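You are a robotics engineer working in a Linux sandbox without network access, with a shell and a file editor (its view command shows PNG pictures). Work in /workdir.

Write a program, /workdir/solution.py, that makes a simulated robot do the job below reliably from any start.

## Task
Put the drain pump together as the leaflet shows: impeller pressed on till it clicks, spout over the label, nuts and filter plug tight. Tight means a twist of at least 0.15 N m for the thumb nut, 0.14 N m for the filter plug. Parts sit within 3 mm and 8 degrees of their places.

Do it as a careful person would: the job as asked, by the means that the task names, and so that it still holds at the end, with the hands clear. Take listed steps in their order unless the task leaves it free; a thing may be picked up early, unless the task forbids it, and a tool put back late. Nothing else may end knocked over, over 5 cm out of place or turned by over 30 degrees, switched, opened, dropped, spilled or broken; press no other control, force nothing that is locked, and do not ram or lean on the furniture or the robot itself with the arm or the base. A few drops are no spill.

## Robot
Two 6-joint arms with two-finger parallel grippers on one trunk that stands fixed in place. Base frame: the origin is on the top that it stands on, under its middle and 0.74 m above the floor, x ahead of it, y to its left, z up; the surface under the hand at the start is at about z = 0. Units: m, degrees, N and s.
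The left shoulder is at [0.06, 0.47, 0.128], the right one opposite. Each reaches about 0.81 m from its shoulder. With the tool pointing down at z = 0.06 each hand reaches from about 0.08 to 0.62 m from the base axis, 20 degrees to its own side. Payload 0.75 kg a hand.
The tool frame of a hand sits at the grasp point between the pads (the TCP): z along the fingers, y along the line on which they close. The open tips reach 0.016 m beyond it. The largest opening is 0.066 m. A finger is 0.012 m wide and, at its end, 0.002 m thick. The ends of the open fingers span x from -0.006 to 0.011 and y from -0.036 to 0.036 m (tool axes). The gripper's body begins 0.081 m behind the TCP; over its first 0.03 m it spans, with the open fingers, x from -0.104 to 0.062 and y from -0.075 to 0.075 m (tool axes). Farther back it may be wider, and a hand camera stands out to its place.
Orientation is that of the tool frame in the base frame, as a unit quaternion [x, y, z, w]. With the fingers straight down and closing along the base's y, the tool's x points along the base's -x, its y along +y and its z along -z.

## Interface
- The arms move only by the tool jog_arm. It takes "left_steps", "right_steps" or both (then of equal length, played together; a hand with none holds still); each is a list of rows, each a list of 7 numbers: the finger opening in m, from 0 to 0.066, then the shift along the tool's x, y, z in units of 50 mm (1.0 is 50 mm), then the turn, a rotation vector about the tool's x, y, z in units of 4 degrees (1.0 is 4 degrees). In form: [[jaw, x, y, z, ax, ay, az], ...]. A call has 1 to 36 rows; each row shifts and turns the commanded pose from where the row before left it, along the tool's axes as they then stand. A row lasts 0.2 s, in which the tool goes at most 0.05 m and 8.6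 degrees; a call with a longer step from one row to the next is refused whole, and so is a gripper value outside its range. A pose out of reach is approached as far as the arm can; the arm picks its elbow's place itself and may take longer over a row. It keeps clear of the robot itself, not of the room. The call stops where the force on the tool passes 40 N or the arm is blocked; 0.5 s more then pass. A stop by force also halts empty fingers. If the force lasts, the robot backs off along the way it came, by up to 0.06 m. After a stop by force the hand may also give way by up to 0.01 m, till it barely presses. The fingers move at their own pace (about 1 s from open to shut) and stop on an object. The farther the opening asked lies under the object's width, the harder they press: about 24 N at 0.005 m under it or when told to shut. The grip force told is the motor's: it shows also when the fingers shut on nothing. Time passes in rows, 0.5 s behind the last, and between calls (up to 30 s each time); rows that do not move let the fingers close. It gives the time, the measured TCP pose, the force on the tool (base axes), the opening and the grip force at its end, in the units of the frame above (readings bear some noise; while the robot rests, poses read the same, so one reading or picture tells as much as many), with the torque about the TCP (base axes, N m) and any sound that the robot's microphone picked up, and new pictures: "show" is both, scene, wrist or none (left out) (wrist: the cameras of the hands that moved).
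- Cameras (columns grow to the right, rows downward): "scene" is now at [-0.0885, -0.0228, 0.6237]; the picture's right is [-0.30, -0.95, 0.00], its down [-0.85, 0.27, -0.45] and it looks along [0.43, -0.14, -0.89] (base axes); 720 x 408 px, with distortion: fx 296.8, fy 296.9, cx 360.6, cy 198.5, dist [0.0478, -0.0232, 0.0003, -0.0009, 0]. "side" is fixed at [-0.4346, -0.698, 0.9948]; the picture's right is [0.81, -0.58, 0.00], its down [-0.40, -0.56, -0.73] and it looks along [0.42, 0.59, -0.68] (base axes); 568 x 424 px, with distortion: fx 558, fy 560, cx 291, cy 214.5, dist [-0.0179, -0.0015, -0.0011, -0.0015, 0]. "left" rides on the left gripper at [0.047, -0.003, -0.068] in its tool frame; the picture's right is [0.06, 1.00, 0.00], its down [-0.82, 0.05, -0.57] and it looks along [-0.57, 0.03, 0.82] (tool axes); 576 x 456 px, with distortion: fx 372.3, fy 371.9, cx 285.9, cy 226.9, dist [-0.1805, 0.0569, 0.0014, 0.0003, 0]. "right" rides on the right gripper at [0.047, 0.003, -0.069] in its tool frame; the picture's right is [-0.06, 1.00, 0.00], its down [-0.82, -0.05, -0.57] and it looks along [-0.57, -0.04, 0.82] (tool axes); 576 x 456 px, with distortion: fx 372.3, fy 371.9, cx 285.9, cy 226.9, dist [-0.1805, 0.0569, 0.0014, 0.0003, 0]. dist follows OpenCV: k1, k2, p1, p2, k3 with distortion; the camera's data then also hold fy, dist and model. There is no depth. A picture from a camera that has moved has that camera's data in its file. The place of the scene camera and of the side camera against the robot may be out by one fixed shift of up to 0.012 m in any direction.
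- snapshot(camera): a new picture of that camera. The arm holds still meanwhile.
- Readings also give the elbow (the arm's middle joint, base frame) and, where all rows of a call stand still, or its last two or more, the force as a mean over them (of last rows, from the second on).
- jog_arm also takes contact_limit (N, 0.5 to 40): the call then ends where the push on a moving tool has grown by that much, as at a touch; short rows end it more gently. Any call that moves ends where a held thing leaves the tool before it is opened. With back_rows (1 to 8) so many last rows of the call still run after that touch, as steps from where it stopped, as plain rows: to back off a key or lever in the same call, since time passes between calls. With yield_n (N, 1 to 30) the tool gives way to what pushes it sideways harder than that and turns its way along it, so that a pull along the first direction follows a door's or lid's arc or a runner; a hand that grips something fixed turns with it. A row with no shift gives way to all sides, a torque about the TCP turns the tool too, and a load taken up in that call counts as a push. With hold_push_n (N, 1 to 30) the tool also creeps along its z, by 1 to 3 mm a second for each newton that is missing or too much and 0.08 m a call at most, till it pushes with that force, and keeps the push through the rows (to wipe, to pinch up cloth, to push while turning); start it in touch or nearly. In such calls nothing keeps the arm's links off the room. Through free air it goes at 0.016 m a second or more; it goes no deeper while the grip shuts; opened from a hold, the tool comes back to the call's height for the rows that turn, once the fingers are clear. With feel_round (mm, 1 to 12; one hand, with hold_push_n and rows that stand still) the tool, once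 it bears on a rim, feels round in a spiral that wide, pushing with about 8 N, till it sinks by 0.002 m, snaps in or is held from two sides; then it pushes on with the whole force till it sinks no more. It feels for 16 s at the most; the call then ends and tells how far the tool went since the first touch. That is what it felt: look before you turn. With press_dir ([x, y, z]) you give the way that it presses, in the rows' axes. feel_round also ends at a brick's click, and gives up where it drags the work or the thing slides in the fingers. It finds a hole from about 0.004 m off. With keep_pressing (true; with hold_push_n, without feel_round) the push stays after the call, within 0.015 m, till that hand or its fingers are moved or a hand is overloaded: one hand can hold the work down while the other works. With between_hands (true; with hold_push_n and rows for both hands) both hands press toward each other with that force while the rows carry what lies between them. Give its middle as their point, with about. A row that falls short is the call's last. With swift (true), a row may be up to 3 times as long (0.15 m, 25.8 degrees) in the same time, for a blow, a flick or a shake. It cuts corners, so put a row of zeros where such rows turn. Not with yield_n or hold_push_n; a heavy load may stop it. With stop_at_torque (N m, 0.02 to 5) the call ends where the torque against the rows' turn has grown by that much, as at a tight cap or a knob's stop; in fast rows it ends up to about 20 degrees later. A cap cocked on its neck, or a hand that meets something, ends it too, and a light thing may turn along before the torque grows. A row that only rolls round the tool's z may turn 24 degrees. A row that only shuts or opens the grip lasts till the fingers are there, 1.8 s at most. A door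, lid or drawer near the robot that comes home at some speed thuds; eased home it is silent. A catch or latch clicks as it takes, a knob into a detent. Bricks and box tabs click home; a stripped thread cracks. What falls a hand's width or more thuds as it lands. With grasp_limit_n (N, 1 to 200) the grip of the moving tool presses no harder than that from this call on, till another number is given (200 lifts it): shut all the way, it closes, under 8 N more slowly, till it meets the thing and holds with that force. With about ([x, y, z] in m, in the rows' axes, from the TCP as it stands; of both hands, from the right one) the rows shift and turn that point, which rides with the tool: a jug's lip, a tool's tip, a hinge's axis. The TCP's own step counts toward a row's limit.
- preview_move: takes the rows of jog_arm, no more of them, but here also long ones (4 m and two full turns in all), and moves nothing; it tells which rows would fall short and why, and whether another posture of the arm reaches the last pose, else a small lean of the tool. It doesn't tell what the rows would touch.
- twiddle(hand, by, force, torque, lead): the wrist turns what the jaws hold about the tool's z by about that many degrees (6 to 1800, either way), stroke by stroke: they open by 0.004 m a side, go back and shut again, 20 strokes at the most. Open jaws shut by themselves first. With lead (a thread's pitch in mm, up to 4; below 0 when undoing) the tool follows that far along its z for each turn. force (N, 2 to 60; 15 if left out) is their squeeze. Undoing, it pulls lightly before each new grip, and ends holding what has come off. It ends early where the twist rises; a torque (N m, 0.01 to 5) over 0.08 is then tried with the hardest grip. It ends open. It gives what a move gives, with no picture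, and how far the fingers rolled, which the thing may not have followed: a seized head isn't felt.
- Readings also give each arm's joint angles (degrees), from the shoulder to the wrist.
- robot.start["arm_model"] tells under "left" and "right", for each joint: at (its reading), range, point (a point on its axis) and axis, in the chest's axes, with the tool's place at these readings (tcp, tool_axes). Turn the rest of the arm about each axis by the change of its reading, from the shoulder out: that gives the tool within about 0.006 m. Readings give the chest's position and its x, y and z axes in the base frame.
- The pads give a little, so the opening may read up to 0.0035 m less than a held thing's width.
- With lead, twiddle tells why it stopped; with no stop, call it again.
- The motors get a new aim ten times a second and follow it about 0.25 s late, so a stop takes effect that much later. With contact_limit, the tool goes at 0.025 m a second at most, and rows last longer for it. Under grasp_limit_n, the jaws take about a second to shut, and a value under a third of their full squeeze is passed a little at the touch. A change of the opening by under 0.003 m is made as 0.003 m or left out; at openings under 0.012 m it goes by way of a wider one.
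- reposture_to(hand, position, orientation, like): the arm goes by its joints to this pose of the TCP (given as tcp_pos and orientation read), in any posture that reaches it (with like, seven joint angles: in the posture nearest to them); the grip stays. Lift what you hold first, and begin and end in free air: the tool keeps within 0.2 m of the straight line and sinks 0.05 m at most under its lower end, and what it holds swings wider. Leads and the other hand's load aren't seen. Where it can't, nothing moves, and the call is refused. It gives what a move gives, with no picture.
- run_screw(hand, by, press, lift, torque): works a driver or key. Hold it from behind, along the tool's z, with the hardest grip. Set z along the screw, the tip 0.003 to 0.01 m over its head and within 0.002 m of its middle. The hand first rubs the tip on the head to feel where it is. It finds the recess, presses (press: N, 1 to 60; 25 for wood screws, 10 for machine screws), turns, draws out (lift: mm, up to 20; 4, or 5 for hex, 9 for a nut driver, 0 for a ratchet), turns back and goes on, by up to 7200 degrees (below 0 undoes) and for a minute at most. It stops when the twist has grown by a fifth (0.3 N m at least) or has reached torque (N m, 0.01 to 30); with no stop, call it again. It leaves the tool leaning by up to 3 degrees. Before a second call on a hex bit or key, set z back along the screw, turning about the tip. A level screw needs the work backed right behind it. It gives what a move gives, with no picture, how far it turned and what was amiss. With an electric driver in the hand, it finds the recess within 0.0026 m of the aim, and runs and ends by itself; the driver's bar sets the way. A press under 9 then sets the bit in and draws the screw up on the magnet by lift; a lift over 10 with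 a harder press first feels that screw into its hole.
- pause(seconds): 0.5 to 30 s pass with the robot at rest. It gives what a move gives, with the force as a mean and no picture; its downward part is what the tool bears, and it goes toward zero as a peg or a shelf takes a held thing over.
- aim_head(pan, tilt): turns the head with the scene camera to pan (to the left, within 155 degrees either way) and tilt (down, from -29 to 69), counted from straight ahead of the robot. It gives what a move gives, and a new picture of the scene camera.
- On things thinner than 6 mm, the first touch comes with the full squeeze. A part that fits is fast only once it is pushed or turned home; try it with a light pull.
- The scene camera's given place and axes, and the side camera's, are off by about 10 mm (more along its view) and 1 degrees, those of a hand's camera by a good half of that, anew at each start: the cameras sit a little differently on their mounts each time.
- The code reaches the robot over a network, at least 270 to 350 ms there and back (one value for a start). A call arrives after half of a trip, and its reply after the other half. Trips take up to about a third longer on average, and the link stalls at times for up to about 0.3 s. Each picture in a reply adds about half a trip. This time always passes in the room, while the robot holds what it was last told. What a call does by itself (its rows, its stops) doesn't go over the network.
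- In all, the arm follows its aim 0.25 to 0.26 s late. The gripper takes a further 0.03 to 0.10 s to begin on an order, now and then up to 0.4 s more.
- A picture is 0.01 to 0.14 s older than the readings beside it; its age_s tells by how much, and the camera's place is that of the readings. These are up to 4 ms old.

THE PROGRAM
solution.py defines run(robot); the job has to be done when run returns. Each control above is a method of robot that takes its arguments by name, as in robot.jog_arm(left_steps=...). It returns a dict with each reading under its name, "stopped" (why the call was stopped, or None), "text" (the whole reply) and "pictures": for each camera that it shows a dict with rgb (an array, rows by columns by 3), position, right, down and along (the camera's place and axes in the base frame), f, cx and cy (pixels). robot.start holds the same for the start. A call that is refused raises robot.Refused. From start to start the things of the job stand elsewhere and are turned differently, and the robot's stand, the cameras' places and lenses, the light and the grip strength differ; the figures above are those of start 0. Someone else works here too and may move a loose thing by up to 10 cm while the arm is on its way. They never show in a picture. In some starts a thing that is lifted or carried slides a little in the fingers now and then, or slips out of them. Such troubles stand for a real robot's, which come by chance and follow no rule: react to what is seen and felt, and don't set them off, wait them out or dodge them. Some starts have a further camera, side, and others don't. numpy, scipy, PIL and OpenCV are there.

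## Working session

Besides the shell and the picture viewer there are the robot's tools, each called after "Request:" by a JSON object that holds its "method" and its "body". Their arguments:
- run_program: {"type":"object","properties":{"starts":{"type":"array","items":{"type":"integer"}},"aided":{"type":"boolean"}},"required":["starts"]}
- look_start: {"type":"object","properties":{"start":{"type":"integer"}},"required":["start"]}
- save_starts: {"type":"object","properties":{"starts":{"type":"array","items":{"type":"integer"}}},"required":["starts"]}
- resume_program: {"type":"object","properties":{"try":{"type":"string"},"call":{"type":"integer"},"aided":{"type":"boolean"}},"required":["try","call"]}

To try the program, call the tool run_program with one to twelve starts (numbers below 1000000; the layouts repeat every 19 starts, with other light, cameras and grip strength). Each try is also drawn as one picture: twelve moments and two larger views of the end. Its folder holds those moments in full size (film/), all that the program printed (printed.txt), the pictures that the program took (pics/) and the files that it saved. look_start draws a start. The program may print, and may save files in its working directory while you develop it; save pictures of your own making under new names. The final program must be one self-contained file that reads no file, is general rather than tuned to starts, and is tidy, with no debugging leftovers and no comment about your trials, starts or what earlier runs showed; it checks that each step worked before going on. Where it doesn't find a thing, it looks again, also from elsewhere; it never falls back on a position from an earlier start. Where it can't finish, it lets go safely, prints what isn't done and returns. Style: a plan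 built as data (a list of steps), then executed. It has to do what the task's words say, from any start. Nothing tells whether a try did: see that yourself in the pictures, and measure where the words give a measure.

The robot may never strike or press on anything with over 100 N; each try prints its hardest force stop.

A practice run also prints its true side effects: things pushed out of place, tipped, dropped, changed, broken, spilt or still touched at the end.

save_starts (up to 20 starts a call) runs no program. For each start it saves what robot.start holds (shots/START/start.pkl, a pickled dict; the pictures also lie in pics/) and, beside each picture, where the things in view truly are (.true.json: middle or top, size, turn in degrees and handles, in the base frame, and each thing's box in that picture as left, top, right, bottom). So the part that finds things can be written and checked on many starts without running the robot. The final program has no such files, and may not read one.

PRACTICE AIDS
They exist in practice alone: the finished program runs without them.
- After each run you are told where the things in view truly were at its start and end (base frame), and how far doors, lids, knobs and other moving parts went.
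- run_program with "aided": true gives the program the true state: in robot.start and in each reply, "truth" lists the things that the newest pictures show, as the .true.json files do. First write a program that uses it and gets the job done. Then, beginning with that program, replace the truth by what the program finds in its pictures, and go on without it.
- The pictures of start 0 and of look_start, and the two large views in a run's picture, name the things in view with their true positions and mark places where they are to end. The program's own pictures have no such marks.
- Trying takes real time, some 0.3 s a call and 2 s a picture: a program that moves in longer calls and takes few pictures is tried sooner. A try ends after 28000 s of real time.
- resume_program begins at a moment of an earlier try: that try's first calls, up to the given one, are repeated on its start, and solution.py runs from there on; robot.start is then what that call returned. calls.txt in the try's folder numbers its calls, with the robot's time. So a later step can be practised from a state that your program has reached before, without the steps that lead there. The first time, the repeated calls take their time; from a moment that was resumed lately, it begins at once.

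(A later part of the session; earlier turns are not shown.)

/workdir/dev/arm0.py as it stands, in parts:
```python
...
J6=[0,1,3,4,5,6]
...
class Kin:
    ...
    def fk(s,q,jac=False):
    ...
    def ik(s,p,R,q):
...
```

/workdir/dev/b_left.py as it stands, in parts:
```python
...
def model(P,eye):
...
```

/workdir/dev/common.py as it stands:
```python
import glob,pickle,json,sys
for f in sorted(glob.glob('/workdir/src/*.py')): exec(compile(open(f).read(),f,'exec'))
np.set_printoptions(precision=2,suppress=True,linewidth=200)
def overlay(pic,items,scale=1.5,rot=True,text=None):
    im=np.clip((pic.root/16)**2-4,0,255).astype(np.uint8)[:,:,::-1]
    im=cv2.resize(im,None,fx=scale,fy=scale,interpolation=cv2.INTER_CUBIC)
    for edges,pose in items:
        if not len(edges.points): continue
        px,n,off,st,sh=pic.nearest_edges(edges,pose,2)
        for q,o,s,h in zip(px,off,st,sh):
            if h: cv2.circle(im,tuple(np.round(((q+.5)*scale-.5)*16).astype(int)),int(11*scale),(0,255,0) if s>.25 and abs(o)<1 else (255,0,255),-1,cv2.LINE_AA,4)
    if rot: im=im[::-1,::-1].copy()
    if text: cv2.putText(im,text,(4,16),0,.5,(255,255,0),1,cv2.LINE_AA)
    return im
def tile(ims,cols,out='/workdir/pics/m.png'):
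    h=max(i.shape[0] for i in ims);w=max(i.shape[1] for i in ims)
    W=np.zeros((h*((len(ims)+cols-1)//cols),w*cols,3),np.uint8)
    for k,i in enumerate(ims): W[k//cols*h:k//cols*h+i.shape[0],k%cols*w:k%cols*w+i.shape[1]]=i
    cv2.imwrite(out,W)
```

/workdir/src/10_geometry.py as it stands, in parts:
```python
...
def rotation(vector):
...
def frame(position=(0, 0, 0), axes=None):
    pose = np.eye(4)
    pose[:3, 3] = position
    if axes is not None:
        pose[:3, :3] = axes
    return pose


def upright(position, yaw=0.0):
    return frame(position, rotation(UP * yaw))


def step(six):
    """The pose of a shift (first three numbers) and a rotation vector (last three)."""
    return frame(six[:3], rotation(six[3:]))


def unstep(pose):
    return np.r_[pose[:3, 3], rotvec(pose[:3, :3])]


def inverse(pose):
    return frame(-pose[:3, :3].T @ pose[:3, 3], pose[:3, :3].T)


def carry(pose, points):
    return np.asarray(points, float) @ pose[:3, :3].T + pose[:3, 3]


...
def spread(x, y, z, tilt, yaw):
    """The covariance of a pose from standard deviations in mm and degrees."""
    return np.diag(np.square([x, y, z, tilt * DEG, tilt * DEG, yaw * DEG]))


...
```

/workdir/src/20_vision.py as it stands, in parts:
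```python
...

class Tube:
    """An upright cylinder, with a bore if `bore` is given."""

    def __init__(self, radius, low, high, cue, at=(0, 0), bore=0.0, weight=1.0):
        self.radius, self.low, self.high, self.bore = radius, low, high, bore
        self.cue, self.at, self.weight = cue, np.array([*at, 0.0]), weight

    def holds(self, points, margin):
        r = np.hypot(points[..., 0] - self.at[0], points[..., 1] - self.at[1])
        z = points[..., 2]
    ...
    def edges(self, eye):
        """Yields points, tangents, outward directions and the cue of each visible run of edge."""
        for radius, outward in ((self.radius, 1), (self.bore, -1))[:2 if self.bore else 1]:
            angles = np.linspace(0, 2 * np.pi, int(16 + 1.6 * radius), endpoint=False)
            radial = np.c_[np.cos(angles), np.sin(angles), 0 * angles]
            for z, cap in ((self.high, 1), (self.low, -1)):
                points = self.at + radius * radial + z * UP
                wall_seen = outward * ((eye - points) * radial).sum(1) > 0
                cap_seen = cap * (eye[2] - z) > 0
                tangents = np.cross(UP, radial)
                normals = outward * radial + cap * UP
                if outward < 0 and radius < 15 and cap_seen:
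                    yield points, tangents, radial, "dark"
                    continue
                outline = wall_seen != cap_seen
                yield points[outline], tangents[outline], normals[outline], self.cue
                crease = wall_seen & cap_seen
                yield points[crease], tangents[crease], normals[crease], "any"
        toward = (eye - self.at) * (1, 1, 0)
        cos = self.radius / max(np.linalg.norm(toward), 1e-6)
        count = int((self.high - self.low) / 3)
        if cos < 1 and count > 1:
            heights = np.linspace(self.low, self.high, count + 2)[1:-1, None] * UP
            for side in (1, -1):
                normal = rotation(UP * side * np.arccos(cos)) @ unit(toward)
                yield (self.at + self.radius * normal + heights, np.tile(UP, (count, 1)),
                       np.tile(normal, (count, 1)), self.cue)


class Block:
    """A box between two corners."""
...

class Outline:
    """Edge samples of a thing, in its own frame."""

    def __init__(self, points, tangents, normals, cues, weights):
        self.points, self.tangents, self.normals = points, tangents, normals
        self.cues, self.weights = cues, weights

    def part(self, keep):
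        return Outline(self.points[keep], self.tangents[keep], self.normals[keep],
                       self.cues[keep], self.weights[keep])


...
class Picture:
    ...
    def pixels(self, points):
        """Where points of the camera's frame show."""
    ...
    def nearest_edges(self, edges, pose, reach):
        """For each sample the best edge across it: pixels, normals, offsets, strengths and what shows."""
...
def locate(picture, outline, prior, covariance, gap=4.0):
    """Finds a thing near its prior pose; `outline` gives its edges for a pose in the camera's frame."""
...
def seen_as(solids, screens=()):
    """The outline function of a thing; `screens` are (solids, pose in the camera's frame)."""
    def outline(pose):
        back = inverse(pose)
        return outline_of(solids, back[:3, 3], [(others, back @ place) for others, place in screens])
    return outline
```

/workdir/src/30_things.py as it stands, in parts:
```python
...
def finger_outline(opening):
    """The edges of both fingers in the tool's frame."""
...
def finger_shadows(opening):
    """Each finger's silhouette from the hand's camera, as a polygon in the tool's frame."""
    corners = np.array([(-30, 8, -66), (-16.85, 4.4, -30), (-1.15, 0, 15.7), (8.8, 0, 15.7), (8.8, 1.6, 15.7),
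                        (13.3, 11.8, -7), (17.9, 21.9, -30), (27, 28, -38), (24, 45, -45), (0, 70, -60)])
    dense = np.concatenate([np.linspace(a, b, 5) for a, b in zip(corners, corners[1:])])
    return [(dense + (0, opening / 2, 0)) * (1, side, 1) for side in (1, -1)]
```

View /workdir/pics/housing.png

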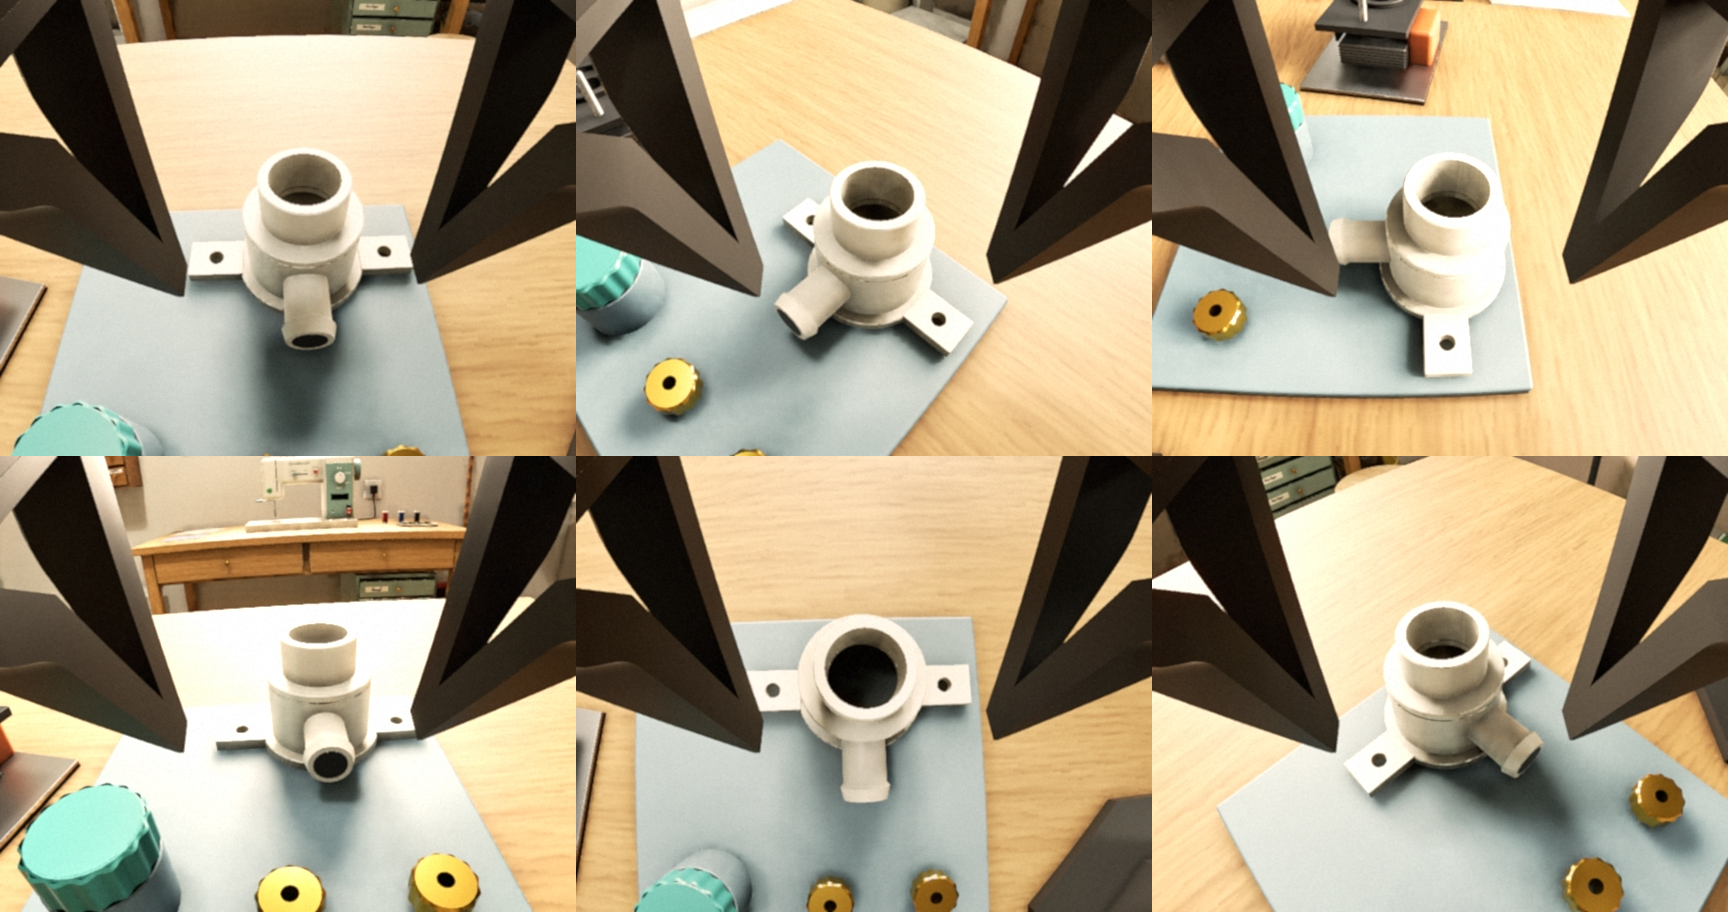

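View /workdir/pics/plug.png

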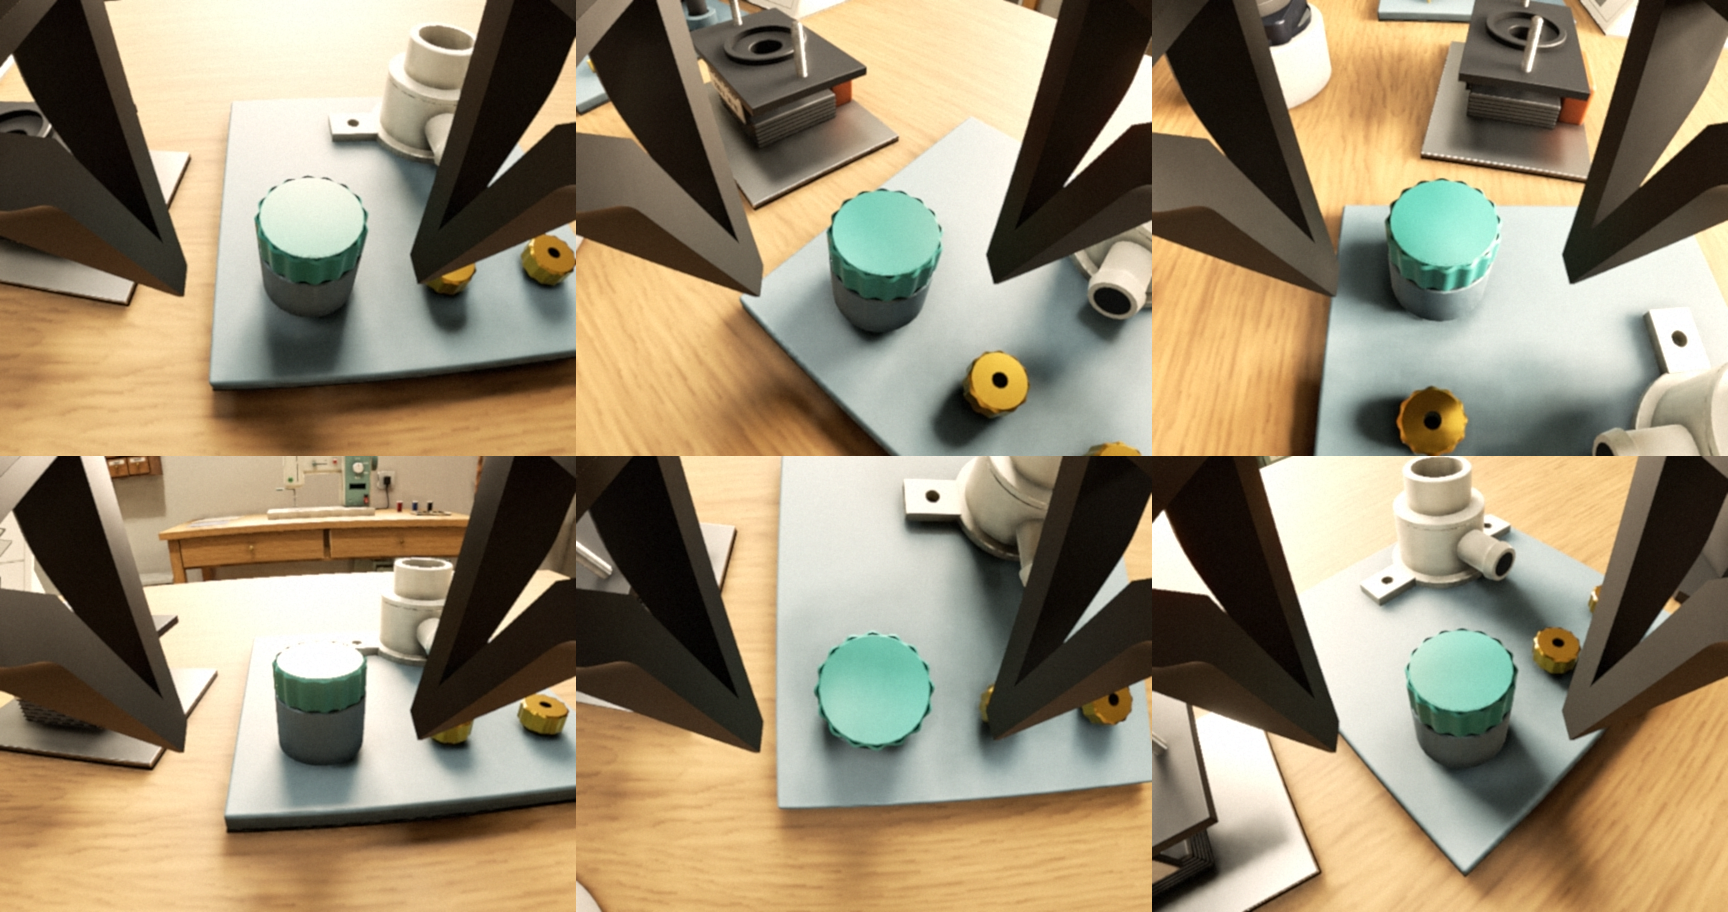

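View /workdir/pics/nut.png

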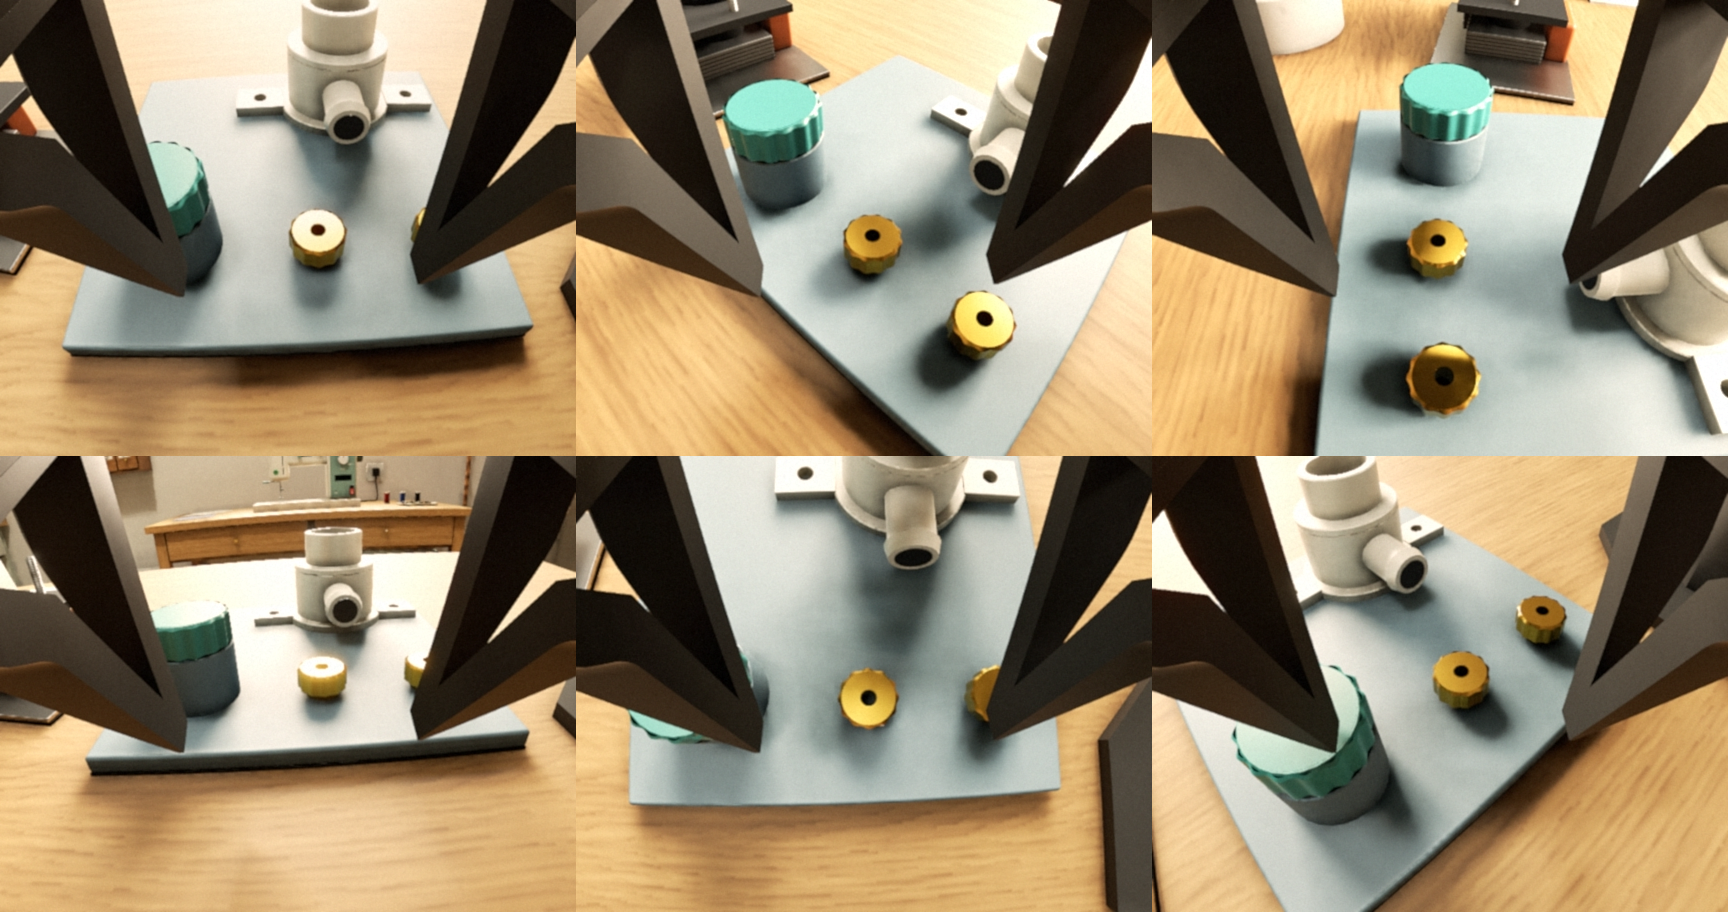

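```bash
cd /workdir/dev && cat > an2.py <<'E'
from arm0 import *
np.set_printoptions(precision=2,suppress=True,linewidth=200)
log=pickle.load(open('../runs/004_start0/log.pkl','rb'))
print(log[5][3]['text']); print(log[1][3]['text'])
for h in('left','right'):
    K=Kin(log[0][3],h);E=[];T=[];Q=[]
    for l in log[1:]:
        if l[1]!=h: continue
        r=l[3];q=K.ik(np.array(r[h+'_tcp_pos']),Rot.from_quat(r[h+'_orientation']).as_matrix(),np.radians(np.array(r[h+'_joint angles'])[J6]))
        e=K.ik(*l[2],q)-q;p,R,J=K.fk(q,True)
        tau=J.T@np.r_[r[h+'_contact_force'],r[h+'_wrist_torque']]
        E.append(e);T.append(tau);Q.append(np.r_[np.degrees(q),p])
    E=np.array(E);T=np.array(T);Q=np.array(Q)
    for j in range(6):
        A=np.c_[E[:,j],np.ones(len(E))];c=np.linalg.lstsq(A,T[:,j],rcond=None)[0]
        print(h,j,'k',c,'res',np.std(A@c-T[:,j]).round(3),'std',T[:,j].std().round(3))
    for e,t,q in list(zip(E,T,Q))[::3]: print(np.degrees(e),t,q)
E
python3 an2.py
```

```text
t: 11.5
left_tcp_pos: [0.1526, -0.0087, 0.118]
left_orientation: [0.256, 0.967, 0.004, -0.004]
left_contact_force: [-0.1, -8.5, 1.0]
left_mean force: [1.42, -7.72, 0.82]
left_wrist_torque: [0.05, -0.03, -0.01]
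left_grip_width: 0.066
left_gripper_force: 0.1
left_joint angles: [78.9, 28.0, 0.0, 71.0, 0.3, 81.6, 49.2]
left_elbow: [0.0969, 0.2801, 0.3649]
right_tcp_pos: [0.2504, -0.2979, 0.2143]
right_orientation: [0.002, 1.0, -0.008, -0.009]
right_contact_force: [2.5, 3.0, 1.2]
right_mean force: [3.0, 3.02, 2.02]
right_wrist_torque: [-0.06, 0.13, 0.0]
right_grip_width: 0.066
right_gripper_force: 0.1
right_joint angles: [42.1, -18.4, 0.0, 111.7, 0.0, 88.1, 42.2]
right_elbow: [0.0319, -0.4951, 0.432]
left joints allow a turn about the tool's z of: [220.0, -120.0]
chest position: [0.0002, -0.0001, 0.128]
chest axes: [[1.0, 0.0, 0.0], [0.0, 1.0, 0.0], [0.0, 0.0, 1.0]]
head pan, tilt: [-17.7, 63.3]
t: 2.8
left_tcp_pos: [0.3438, 0.2385, 0.2504]
left_orientation: [0.0, 1.0, 0.004, -0.005]
left_contact_force: [0.5, -0.6, 0.5]
left_wrist_torque: [0.07, 0.05, -0.02]
left_grip_width: 0.066
left_gripper_force: 0.0
left_joint angles: [39.2, 1.9, 0.0, 83.5, 0.0, 95.3, 39.1]
left_elbow: [0.114, 0.426, 0.426]
right_tcp_pos: [0.2507, -0.2974, 0.2147]
right_orientation: [0.002, 1.0, -0.008, -0.009]
right_contact_force: [3.0, 2.4, 1.0]
right_wrist_torque: [-0.05, 0.12, -0.02]
right_grip_width: 0.066
right_gripper_force: 0.1
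right_joint angles: [42.1, -18.2, 0.0, 111.5, 0.0, 88.1, 42.2]
right_elbow: [0.0319, -0.4951, 0.432]
chest position: [0.0002, -0.0001, 0.128]
chest axes: [[1.0, 0.0, 0.0], [0.0, 1.0, 0.0], [0.0, 0.0, 1.0]]
head pan, tilt: [-17.7, 63.3]
left 0 k [-26.39   0.06] res 0.287 std 0.303
left 1 k [1.19 0.23] res 0.706 std 0.706
left 2 k [-119.3    -0.54] res 1.162 std 1.586
left 3 k [-4.1   0.02] res 0.129 std 0.13
left 4 k [60.91  0.11] res 1.01 std 1.075
left 5 k [-1.48  0.  ] res 0.021 std 0.023
[ 0.27  0.01 -0.86 -0.05  0.34  0.27] [-0.04  0.55  1.87 -0.08  1.03 -0.01] [68.99  7.32 77.46  0.09 95.75 68.96  0.2   0.1   0.25]
[-0.01 -2.41 -0.38  0.06  0.11 -0.14] [ 0.84 -0.53 -2.31  0.3  -1.62 -0.01] [78.96 28.02 71.03  0.25 81.6  49.22  0.15 -0.01  0.12]
[-0.04 -1.95  0.15  0.44 -0.42 -0.38] [-0.02  0.31 -1.54  0.09 -0.92 -0.01] [ 67.99   3.24 111.31  13.22  42.36 -30.01   0.19   0.06   0.12]
[-0.15 -0.11 -1.09  0.11  0.08  0.14] [ 0.07 -0.06  0.57  0.08  0.65  0.  ] [ 80.63  38.5   50.49   0.3   91.2  110.86   0.15  -0.06   0.13]
[ 0.29 -2.87  0.19 -0.44 -0.25  0.3 ] [-0.08 -0.84 -2.4  -0.03 -1.76 -0.02] [75.37 35.33 57.43  0.23 87.9  75.32  0.19 -0.03  0.12]
[ 0.34 -0.85  0.16 -0.09 -0.49  0.48] [-0.17  1.04  2.34 -0.13  1.6  -0.05] [75.38 34.51 56.56  0.41 88.44 75.22  0.19 -0.03  0.14]
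[-0.24 -2.97  0.45  0.14 -0.46 -0.31] [ 0.26 -0.11 -1.97  0.06 -1.68 -0.01] [74.45 33.16 60.4   0.14 86.12 74.29  0.2  -0.03  0.13]
[ 0.14 -0.49 -0.39 -0.13 -0.16  0.2 ] [-0.38  0.92  2.26 -0.13  1.58 -0.02] [76.36 34.57 58.06 -0.03 88.19 76.43  0.18 -0.03  0.13]
[ 0.14 -2.85  0.36 -0.05 -0.45  0.07] [-0.56 -0.47 -2.3  -0.19 -1.76 -0.01] [76.95 33.44 60.88  0.21 85.49 77.12  0.18 -0.03  0.12]
[-0.17 -0.11 -1.02  0.14  0.23 -0.29] [0.13 0.91 2.33 0.05 1.6  0.01] [75.91 34.45 58.61 -0.06 87.4  76.22  0.19 -0.03  0.13]
[-0.22 -2.65  0.37 -0.14 -0.6  -0.1 ] [ 0.36 -0.29 -2.15  0.18 -1.71 -0.01] [75.   32.31 61.88 -0.01 86.04 74.84  0.19 -0.02  0.13]
[-0.18 -0.43 -0.41  0.18 -0.28  0.03] [0.53 1.58 2.52 0.19 1.49 0.04] [74.64 35.93 54.94 -0.02 89.36 74.48  0.2  -0.03  0.13]
[ 0.39 -2.65 -0.06  0.2   0.04  0.58] [-0.05 -0.72 -2.3  -0.05 -1.65 -0.02] [74.64 34.19 59.39 -0.03 86.29 74.38  0.2  -0.03  0.12]
[ 0.22 -1.27 -1.31 -0.21  0.29  0.07] [-0.52  0.97  1.05 -0.19  0.42 -0.05] [76.18 34.14 58.29  0.08 87.95 76.37  0.18 -0.03  0.13]
[ 0.02 -2.89  0.51 -0.28 -0.74 -0.15] [ 0.1  -0.66 -2.29  0.03 -1.72  0.  ] [76.12 34.1  58.53  0.16 87.87 75.96  0.18 -0.03  0.13]
[-0.25 -2.61 -0.41  0.2  -0.29 -0.19] [0.34 1.48 0.97 0.12 0.03 0.04] [75.12 33.66 58.19  0.08 88.05 74.97  0.19 -0.03  0.14]
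[ 0.25 -2.78 -0.53 -0.22 -0.26  0.26] [-0.16  1.43  0.78 -0.07 -0.12 -0.  ] [75.89 33.89 57.94  0.27 88.23 75.73  0.18 -0.03  0.13]
[-0.38  0.01 -1.27  0.02  0.6  -0.17] [0.22 0.99 2.34 0.15 1.67 0.02] [74.91 36.37 53.03 -0.06 90.59 74.75  0.2  -0.04  0.14]
[-0.02 -1.64 -0.13 -0.22  0.23 -0.05] [ 0.   -0.11 -1.71  0.08 -1.23  0.07] [ 69.21  -3.76 102.41   0.05  80.39  69.28   0.18   0.15   0.19]
[ 0.14  0.54 -0.9  -0.43  0.2   0.38] [-0.67  0.    1.33  0.06  0.8  -0.01] [ 86.75   1.47 121.37 -29.32  58.52 102.57   0.16   0.15   0.08]
[ 0.09 -1.31  0.05 -0.31 -0.15  0.09] [ 0.1   0.04 -1.38  0.1  -0.81  0.01] [ 53.82 -11.61 135.18   0.03  56.07   8.74   0.21   0.27   0.07]
[ 0.26 -0.29 -0.24 -0.29 -0.38  0.41] [-0.12 -0.22 -1.56 -0.08 -0.73  0.01] [ 81.11 -20.36 141.5    0.05  58.18  80.93   0.09   0.26   0.08]
[ 0.01  0.21 -0.7  -0.12  0.23  0.26] [ 0.29 -0.08  0.79  0.04  0.48  0.04] [ 55.66  -8.36 134.99  22.11  69.64  44.74   0.12   0.26   0.07]
[ 0.05  0.05 -0.58 -0.37  0.21  0.07] [-0.23  0.28  1.44  0.31  0.54 -0.  ] [106.88  -1.09 131.43 -27.57  60.47 123.25   0.06   0.2    0.05]
[-0.06 -1.47 -0.26 -0.15  0.16  0.2 ] [ 0.17  0.01 -0.91  0.04 -0.68 -0.03] [ 81.35   0.26 123.62  -0.25  56.55  36.17   0.11   0.17   0.06]
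[-0.23 -2.   -0.39 -0.3   0.16 -0.03] [ 0.13  0.57  0.75  0.19 -0.06  0.02] [ 61.65 -19.54 115.54   0.03  84.28  61.6    0.18   0.25   0.2 ]
[ 0.37  0.38 -0.93 -0.31 -0.28  0.36] [-0.25  0.05  0.96 -0.22  0.67  0.04] [ 51.78  -4.15 130.81  13.22  63.45  44.65   0.18   0.25   0.06]
[ 0.14  0.27  0.    0.08 -0.15  0.25] [ 0.08 -0.13 -0.05 -0.04  0.17 -0.04] [ 51.86  -4.06 130.49  13.37  63.34  44.54   0.18   0.25   0.06]
right 0 k [-1.18  0.  ] res 0.252 std 0.252
right 1 k [11.8   0.26] res 0.408 std 0.434
right 2 k [-114.71   -1.12] res 0.714 std 1.386
right 3 k [-6.95  0.01] res 0.111 std 0.112
right 4 k [59.91 -0.23] res 0.666 std 0.745
right 5 k [-0.78 -0.  ] res 0.019 std 0.019
[-0.32 -1.39  0.18 -0.01 -0.16 -0.55] [-0.08  0.2  -1.   -0.   -0.64  0.02] [ 42.12 -18.25 111.54   0.04  88.12  42.3    0.25  -0.3    0.21]
[-0.23  0.34 -1.13 -0.13 -0.07 -0.13] [-0.13  0.29  1.33 -0.07  0.73 -0.  ] [ 41.36 -21.03 133.29  -0.14  67.54 -48.96   0.23  -0.32   0.12]
[-0.17 -1.01 -0.32 -0.17  0.03 -0.32] [-0.22  0.11 -0.89 -0.1  -0.61  0.01] [ 60.54 -13.2  126.36   0.09  66.6  100.7    0.19  -0.24   0.12]
[-0.24 -1.56 -0.11 -0.01  0.11 -0.27] [ 0.17  0.18 -1.18  0.18 -0.78  0.04] [ 74.63 -11.41 130.03  -0.14  62.14 -15.51   0.13  -0.22   0.09]
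[ 0.19  0.43 -1.34 -0.05  0.53  0.32] [0.03 0.34 1.41 0.05 0.6  0.01] [ 81.27  -3.54 121.19  -0.11  62.24 121.04   0.11  -0.17   0.09]
[-0.46 -1.02  0.21  0.   -0.3  -0.44] [ 0.09 -0.32 -1.6   0.02 -0.77 -0.01] [ 70.53 -23.87 143.88  -0.06  59.66 -19.41   0.12  -0.29   0.08]
[-0.3   0.08 -1.05  0.14  0.59 -0.21] [-0.21  0.52  1.89 -0.06  0.77  0.03] [ 81.89 -12.46 134.58  -0.06  57.99 121.61   0.1   -0.23   0.07]
[ 0.08 -0.39 -1.39 -0.09  0.56  0.15] [-0.19  0.69  1.78 -0.03  0.87 -0.01] [56.87 19.33 88.21  0.13 72.13 56.78  0.3  -0.1   0.1 ]
[-0.15 -1.25 -0.92  0.02  0.53 -0.28] [ 0.28  0.57  0.35  0.15 -0.08 -0.02] [56.95 19.35 88.49  0.   72.02 56.9   0.3  -0.1   0.1 ]
```

```bash
cd /workdir && python3 - <<'E'
s=open('src/20_vision.py').read()
s=s.replace('''class Outline:
''','''class Spot:
    """A round, dark opening in a level face."""

    def __init__(self, radius, height, at=(0, 0), weight=1.0):
        self.radius, self.centre, self.cue, self.weight = radius, np.array([*at, height]), "dark", weight

    def holds(self, points, margin):
        return np.zeros(points.shape[:-1], bool)

    def edges(self, eye):
        if eye[2] > self.centre[2]:
            radial = spokes(self.radius)
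            yield self.centre + self.radius * radial, np.cross(UP, radial), radial, self.cue


class Placed:
    """A solid at another pose."""

    def __init__(self, solid, pose):
        self.solid, self.pose, self.cue, self.weight = solid, pose, solid.cue, solid.weight

    def holds(self, points, margin):
        return self.solid.holds(carry(inverse(self.pose), points), margin)

    def edges(self, eye):
        turn = self.pose[:3, :3].T
        for points, tangents, normals, cue in self.solid.edges(carry(inverse(self.pose), eye)):
            yield carry(self.pose, points), tangents @ turn, normals @ turn, cue


class Outline:
''')
s=s.replace('''class Tube:
''','''def spokes(radius):
    angles = np.linspace(0, 2 * np.pi, int(16 + 1.6 * radius), endpoint=False)
    return np.c_[np.cos(angles), np.sin(angles), 0 * angles]


class Tube:
''')
s=s.replace('''            angles = np.linspace(0, 2 * np.pi, int(16 + 1.6 * radius), endpoint=False)
            radial = np.c_[np.cos(angles), np.sin(angles), 0 * angles]
            for z, cap''','''            radial = spokes(radius)
            for z, cap''')
s=s.replace('''                if outward < 0 and radius < 15 and cap_seen:
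                    yield points, tangents, radial, "dark"
                    continue
''','''                if outward < 0:
                    if cap_seen:
                        yield points, tangents, radial, "dark" if radius < 20 else "any"
                    continue
''') if False else s
open('src/20_vision.py','w').write(s)
E
cat > src/40_filter.py <<'E'


# ---------------------------------------------------------------- what is known

class Belief:
    """A Kalman filter over named groups of numbers."""

    def __init__(self):
        self.mean, self.covariance, self.slices = np.zeros(0), np.zeros((0, 0)), {}

    def __getitem__(self, name):
        return self.mean[self.slices[name]]

    def start(self, name, mean, deviations):
        """Sets a group anew, apart from all others."""
        if name not in self.slices:
            self.slices[name] = slice(len(self.mean), len(self.mean) + len(mean))
            self.mean, self.covariance = np.pad(self.mean, (0, len(mean))), np.pad(self.covariance, (0, len(mean)))
        self.fade(name, 0.0, deviations)
        self.mean[self.slices[name]] = mean

    def fade(self, name, keep, deviations):
        """Lets a group drift toward zero, where it scatters by `deviations`."""
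        group = self.slices[name]
        self.mean[group] *= keep
        self.covariance[group] *= keep
        self.covariance[:, group] *= keep
        self.loosen(name, np.sqrt(1 - keep ** 2) * np.asarray(deviations))

    def loosen(self, name, deviations):
        group = self.slices[name]
        self.covariance[group, group] += np.diag(np.square(deviations))

    def expect(self, pose_now, names):
        """The pose that `pose_now()` makes of the named groups, its covariance and its slopes."""
        pose, slopes = pose_now(), np.zeros((6, len(self.mean)))
        back = inverse(pose)
        for index in np.concatenate([np.arange(len(self.mean))[self.slices[name]] for name in names]):
            self.mean[index] += 1e-5
            change = back @ pose_now()
            self.mean[index] -= 1e-5
            slopes[:, index] = change[(0, 1, 2, 2, 0, 1), (3, 3, 3, 1, 2, 0)] / 1e-5
        return pose, slopes @ self.covariance @ slopes.T + spread(0.15, 0.15, 0.15, 0.08, 0.08), slopes

    def learn(self, expectation, match):
        """Takes in a match that was found with this expectation as its prior."""
        pose, covariance, slopes = expectation
        gain = self.covariance @ slopes.T @ np.linalg.inv(covariance)
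        after = np.linalg.inv(np.linalg.inv(covariance) + match.information)
        self.mean += gain @ unstep(inverse(pose) @ match.pose)
        self.covariance -= gain @ (covariance - after) @ gain.T
E
cat > dev/fitshape.py <<'E'
from common import *
def fit(pics,poses,model,par,free,reaches=(4,3,2,2),sd=None,verbose=True):
    """model(par)->list of (solids,pose); poses world->camera"""
    par=dict(par);poses=list(poses);p0=list(poses)
    def edges(P,pose):
        things=model(P);out=[]
        for i,(s,pl) in enumerate(things):
            T=pose@pl;e=seen_as(s,[(o,pose@q) for j,(o,q) in enumerate(things) if j!=i and np.linalg.norm((q-pl)[:3,3])<90 and len(o)>1])(T)
            out.append((carry(pl,e.points),e.tangents@pl[:3,:3].T,e.normals@pl[:3,:3].T,e.cues,e.weights))
        return Outline(*(np.concatenate(c) for c in zip(*out)))
    for reach in reaches:
        nf=len(free);data=[]
        for pic,pose in zip(pics,poses):
            e=edges(par,pose);px,n,off,st,sh=pic.nearest_edges(e,pose,reach);J=[]
            for k in free:
                e2=edges({**par,k:par[k]+1e-5},pose)
                J.append(((pic.pixels(carry(pose,e2.points))-px)*n).sum(1)/1e-5 if len(e2.points)==len(e.points) else 0*off)
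            for d in np.eye(6): J.append(((pic.pixels(carry(pose@step(d*1e-6),e.points))-px)*n).sum(1)/1e-6)
            data.append((np.array(J).T,-off,np.minimum(2*st,1)*e.weights))
        x=np.zeros(nf+6*len(pics))
        for it in range(6):
            H=np.diag(np.r_[np.ones(nf)*.3,np.tile(np.r_[[.01]*3,[100]*3] if sd is None else 1/np.square(sd),len(pics))]);g=np.zeros(len(H))
            for i,(J,r,w) in enumerate(data):
                idx=np.r_[:nf,nf+6*i:nf+6*i+6];w=w/(1+((r+J@x[idx])/(.25*reach))**2)
                H[np.ix_(idx,idx)]+=J.T@(J*w[:,None]);g[idx]+=J.T@(w*r)
            x=-np.linalg.solve(H,g)
        for j,k in enumerate(free): par[k]+=x[j]
        poses=[p@step(x[nf+6*i:nf+6*i+6]) for i,p in enumerate(poses)]
    s=np.sqrt(np.diag(np.linalg.inv(H)))*.4
    if verbose: print({k:f'{par[k]:.2f}~{s[j]:.2f}' for j,k in enumerate(free)})
    return par,poses,edges
def shade(pic,mount,opening):
    m=np.zeros(pic.hidden.shape,np.uint8)
    for poly in finger_shadows(opening): cv2.fillPoly(m,[pic.pixels(carry(inverse(mount),poly)).astype(np.int32)],1)
    pic.hidden=cv2.dilate(m,np.ones((7,7))).astype(np.float32)
E
cat > dev/b_right.py <<'E'
from fitshape import *
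from arm0 import Kin,J6
log=pickle.load(open('../runs/004_start0/log.pkl','rb'));K=Kin(log[0][3],'right')
rs=[l[3] for l in log if l[0] in('housing','plug','nut')]
B=Belief();B.start('o',np.zeros(6),[2*DEG]*6);B.start('m',np.zeros(6),[5,5,8]+[.5*DEG]*3);B.start('s',np.zeros(6),[.8]*3+[.25*DEG]*3);B.start('b',[180,-240,0],[10,10,3*DEG])
pics=[];poses=[];ims=[]
for i,r in enumerate(rs):
    pic=Picture(r['pictures']['right']);tool=frame(1000*np.array(r['right_tcp_pos']),Rotation.from_quat(r['right_orientation']).as_matrix())
    if i==0: nominal=inverse(tool)@pic.camera
    q=K.ik(tool[:3,3]/1000,tool[:3,:3],np.radians(np.array(r['right_joint angles'])[J6]))
    if i==0:
        ex=B.expect(lambda:inverse(nominal@step(B['m'])),['m']);m=locate(pic,lambda p:finger_outline(66),*ex[:2]);B.learn(ex,m);print(B['m'])
    shade(pic,nominal@step(B['m']),66);B.fade('s',.5,[.8]*3+[.25*DEG]*3)
    def cam():
        p,R=K.fk(q+B['o']);return frame(p*1000,R)@step(B['s'])@nominal@step(B['m'])
    ex=B.expect(lambda:inverse(cam())@upright([*B['b'][:2],0],B['b'][2]),'omsb')
    m=locate(pic,seen_as(BOARD),*ex[:2]);B.learn(ex,m)
    d=unstep(inverse(ex[0])@m.pose);print(i,d[:3],d[3:]/DEG,round(m.quality,2),round(m.seen,2),B['o']/DEG,B['b'])
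    pics.append(pic);poses.append(m.pose);ims.append(overlay(pic,[(seen_as(BOARD)(m.pose),m.pose)],.6))
tile(ims,5);pickle.dump((pics,poses),open('right_poses.pkl','wb'))
E
cd dev && python3 b_right.py
```

```text
[  3.6    1.61 -10.66   0.    -0.    -0.  ]
0 [-7.31 -4.96  0.84] [ 0.09  2.96 -0.68] 0.73 0.46 [ 0.76  0.04  0.14 -2.71 -1.56  0.26] [ 185.02 -243.91    0.01]
1 [-0.55 -0.7   0.36] [-0.03  0.3  -0.13] 0.73 0.47 [ 1.05 -0.32  0.46 -2.81 -1.71  0.87] [ 184.23 -244.69    0.01]
2 [-0.38 -0.42  0.6 ] [ 0.16 -0.09 -0.05] 0.86 0.75 [ 1.18 -0.29  0.48 -2.87 -1.67  1.51] [ 184.07 -244.81   -0.  ]
3 [1.45 1.67 0.29] [ 0.37 -0.19 -0.02] 0.45 0.44 [ 1.01  0.09  0.2  -2.67 -1.69  1.29] [ 185.18 -243.29   -0.  ]
4 [-0.5  -0.39  0.31] [-0.22  0.11  0.21] 0.92 0.54 [ 0.98  0.12  0.2  -2.66 -1.78  1.04] [ 185.22 -243.15    0.  ]
5 [-0.82  0.49  0.14] [-0.04  0.1  -0.06] 0.71 0.5 [ 0.95  0.02  0.29 -2.68 -1.8   0.97] [ 185.05 -243.42    0.  ]
6 [-1.28  0.22  0.68] [-0.08 -0.11 -0.05] 0.64 0.7 [ 0.93 -0.15  0.49 -2.69 -1.86  0.88] [ 184.4  -244.16    0.  ]
7 [0.51 0.1  0.26] [ 0.02  0.03 -0.1 ] 0.64 0.4 [ 0.93 -0.14  0.49 -2.69 -1.86  0.94] [ 184.52 -244.1     0.  ]
8 [-0.11  0.34 -0.38] [-0.01  0.01 -0.11] 0.67 0.33 [ 0.93 -0.2   0.53 -2.69 -1.87  0.94] [ 184.39 -244.16    0.  ]
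9 [-0.37  0.75  0.29] [-0.07  0.14  0.02] 0.54 0.69 [ 0.95 -0.22  0.56 -2.67 -1.87  1.06] [ 184.19 -244.15    0.  ]
10 [-0.52  0.16  0.6 ] [-0.03  0.1  -0.04] 0.93 0.51 [ 0.96 -0.16  0.54 -2.68 -1.9   1.02] [ 184.25 -243.88    0.  ]
11 [-1.18  0.65  0.51] [ 0.08 -0.16  0.05] 0.58 0.58 [ 0.95 -0.18  0.57 -2.67 -1.9   1.  ] [ 184.04 -243.97    0.  ]
12 [ 0.05  0.2  -0.67] [ 0.09 -0.11  0.1 ] 0.54 0.75 [ 0.94 -0.15  0.52 -2.66 -1.87  1.  ] [ 184.08 -243.84    0.  ]
13 [ 0.31 -0.35 -0.13] [-0.04  0.01 -0.37] 0.59 0.61 [ 0.95 -0.16  0.53 -2.66 -1.88  0.96] [ 184.05 -243.79    0.  ]
14 [0.39 0.   0.02] [-0.03 -0.17 -0.  ] 0.7 0.41 [ 0.95 -0.14  0.51 -2.65 -1.86  0.97] [ 184.03 -243.72    0.  ]
15 [ 0.29  1.08 -0.2 ] [-0.07  0.06  0.19] 0.37 0.74 [ 0.97 -0.12  0.48 -2.64 -1.85  1.04] [ 183.99 -243.5     0.  ]
16 [-0.4  -0.35  0.22] [-0.07  0.04  0.  ] 0.92 0.41 [ 0.96 -0.1   0.46 -2.63 -1.85  1.01] [ 184.   -243.41    0.  ]
17 [-0.73 -0.15 -0.03] [ 0.02 -0.04 -0.15] 0.63 0.62 [ 0.95 -0.12  0.48 -2.63 -1.86  0.99] [ 183.96 -243.47    0.  ]
```

View /workdir/pics/m.png

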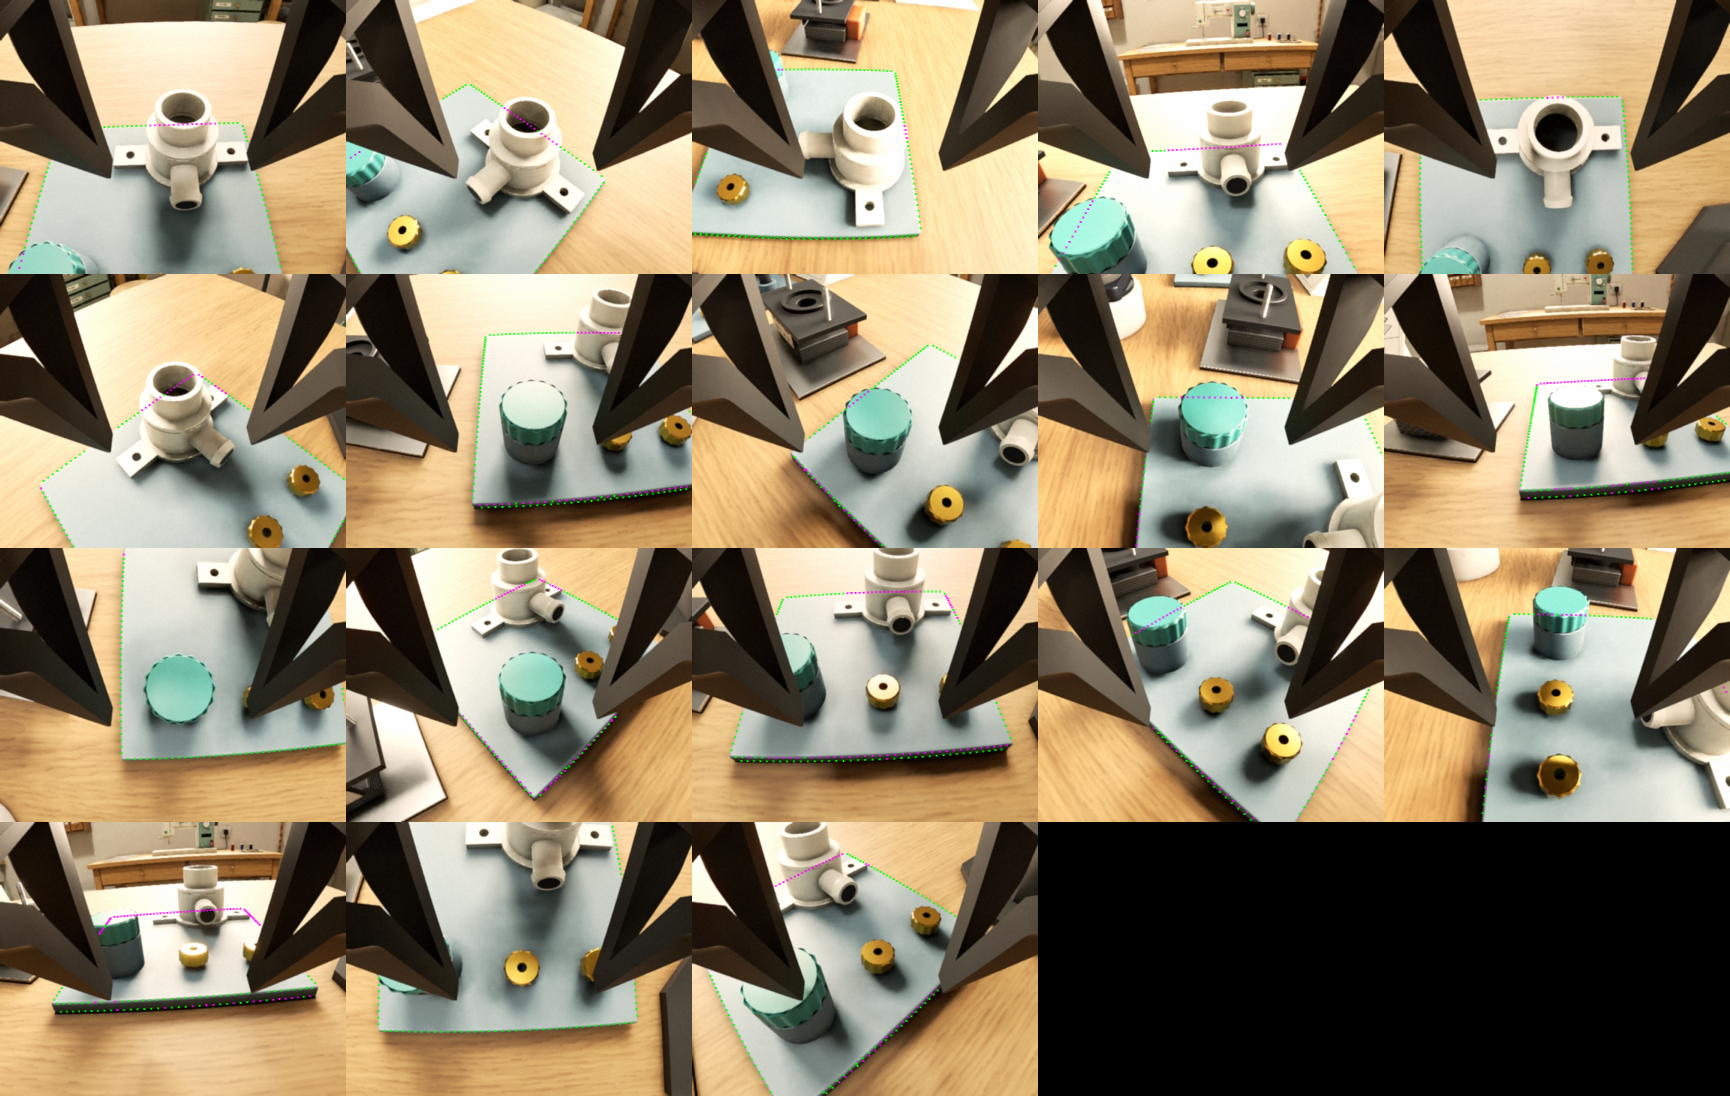

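```bash
cd /workdir/dev && cat > b_right2.py <<'E'
from fitshape import *
pics,poses=pickle.load(open('right_poses.pkl','rb'))
def model(P):
    sp=frame((0,0,P['sz']),rotation((0,-np.pi/2,0)))
    H=[Tube(P['fr'],0,P['fz'],'light'),Tube(P['br'],P['fz'],P['bz'],'light'),Tube(P['nr'],P['bz'],P['nz'],'light',bore=P['nb']),
       Block((-P['ew'],31,0),(P['ew'],P['el'],P['ez']),'light'),Block((-P['ew'],-P['el'],0),(P['ew'],-31,P['ez']),'light'),
       Spot(P['hr'],P['ez'],(0,P['hs'])),Spot(P['hr'],P['ez'],(0,-P['hs'])),
       Placed(Tube(P['sr'],28,P['s1'],'light'),sp),Placed(Tube(P['lr'],P['s1'],P['sl'],'light',weight=.3),sp),Placed(Spot(P['mr'],P['sl']),sp)]
    PL=[Tube(P['pr'],P['p0'],P['p1'],'teal'),Tube(P['cr'],11,P['p0'],'any')]
    N=[Tube(P['ur'],P['u0'],P['u1'],'yellow'),Spot(P['uh'],P['u1'])]
    return [(BOARD,np.eye(4)),(H,upright((P['hx'],P['hy'],11))),(PL,upright((-50,55,0))),(N,upright((-55,-10,11))),(N,upright((-55,-65,11)))]
par=dict(fr=33,fz=4,br=29,bz=42,nr=20,nz=66,nb=15,ew=11,el=62,ez=6,hr=3.6,hs=47,sz=22,sr=10,s1=52,lr=11,sl=58,mr=7.5,pr=21.5,p0=41,p1=57,cr=20,ur=12,u0=4,u1=15,uh=3,hx=59.5,hy=-30)
par={k:v+.0137 for k,v in par.items()}
par,poses,edges=fit(pics,poses,model,par,list(par),reaches=(8,6,4,3,2,2))
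tile([overlay(pics[i],[(edges(par,poses[i]),poses[i])],1.5) for i in (1,3,4,13)],2)
E
python3 b_right2.py
```

```text
{'fr': '34.72~0.02', 'fz': '5.42~0.04', 'br': '28.70~0.01', 'bz': '43.65~0.03', 'nr': '20.10~0.02', 'nz': '65.91~0.03', 'nb': '15.43~0.01', 'ew': '11.16~0.02', 'el': '61.95~0.03', 'ez': '6.64~0.03', 'hr': '3.49~0.01', 'hs': '46.94~0.02', 'sz': '23.72~0.03', 'sr': '10.68~0.01', 's1': '48.93~0.05', 'lr': '10.46~0.03', 'sl': '56.48~0.02', 'mr': '7.59~0.01', 'pr': '21.46~0.01', 'p0': '41.52~0.03', 'p1': '55.96~0.03', 'cr': '21.62~0.01', 'ur': '11.98~0.01', 'u0': '4.88~0.04', 'u1': '14.83~0.03', 'uh': '2.90~0.01', 'hx': '57.98~0.02', 'hy': '-30.05~0.01'}
```

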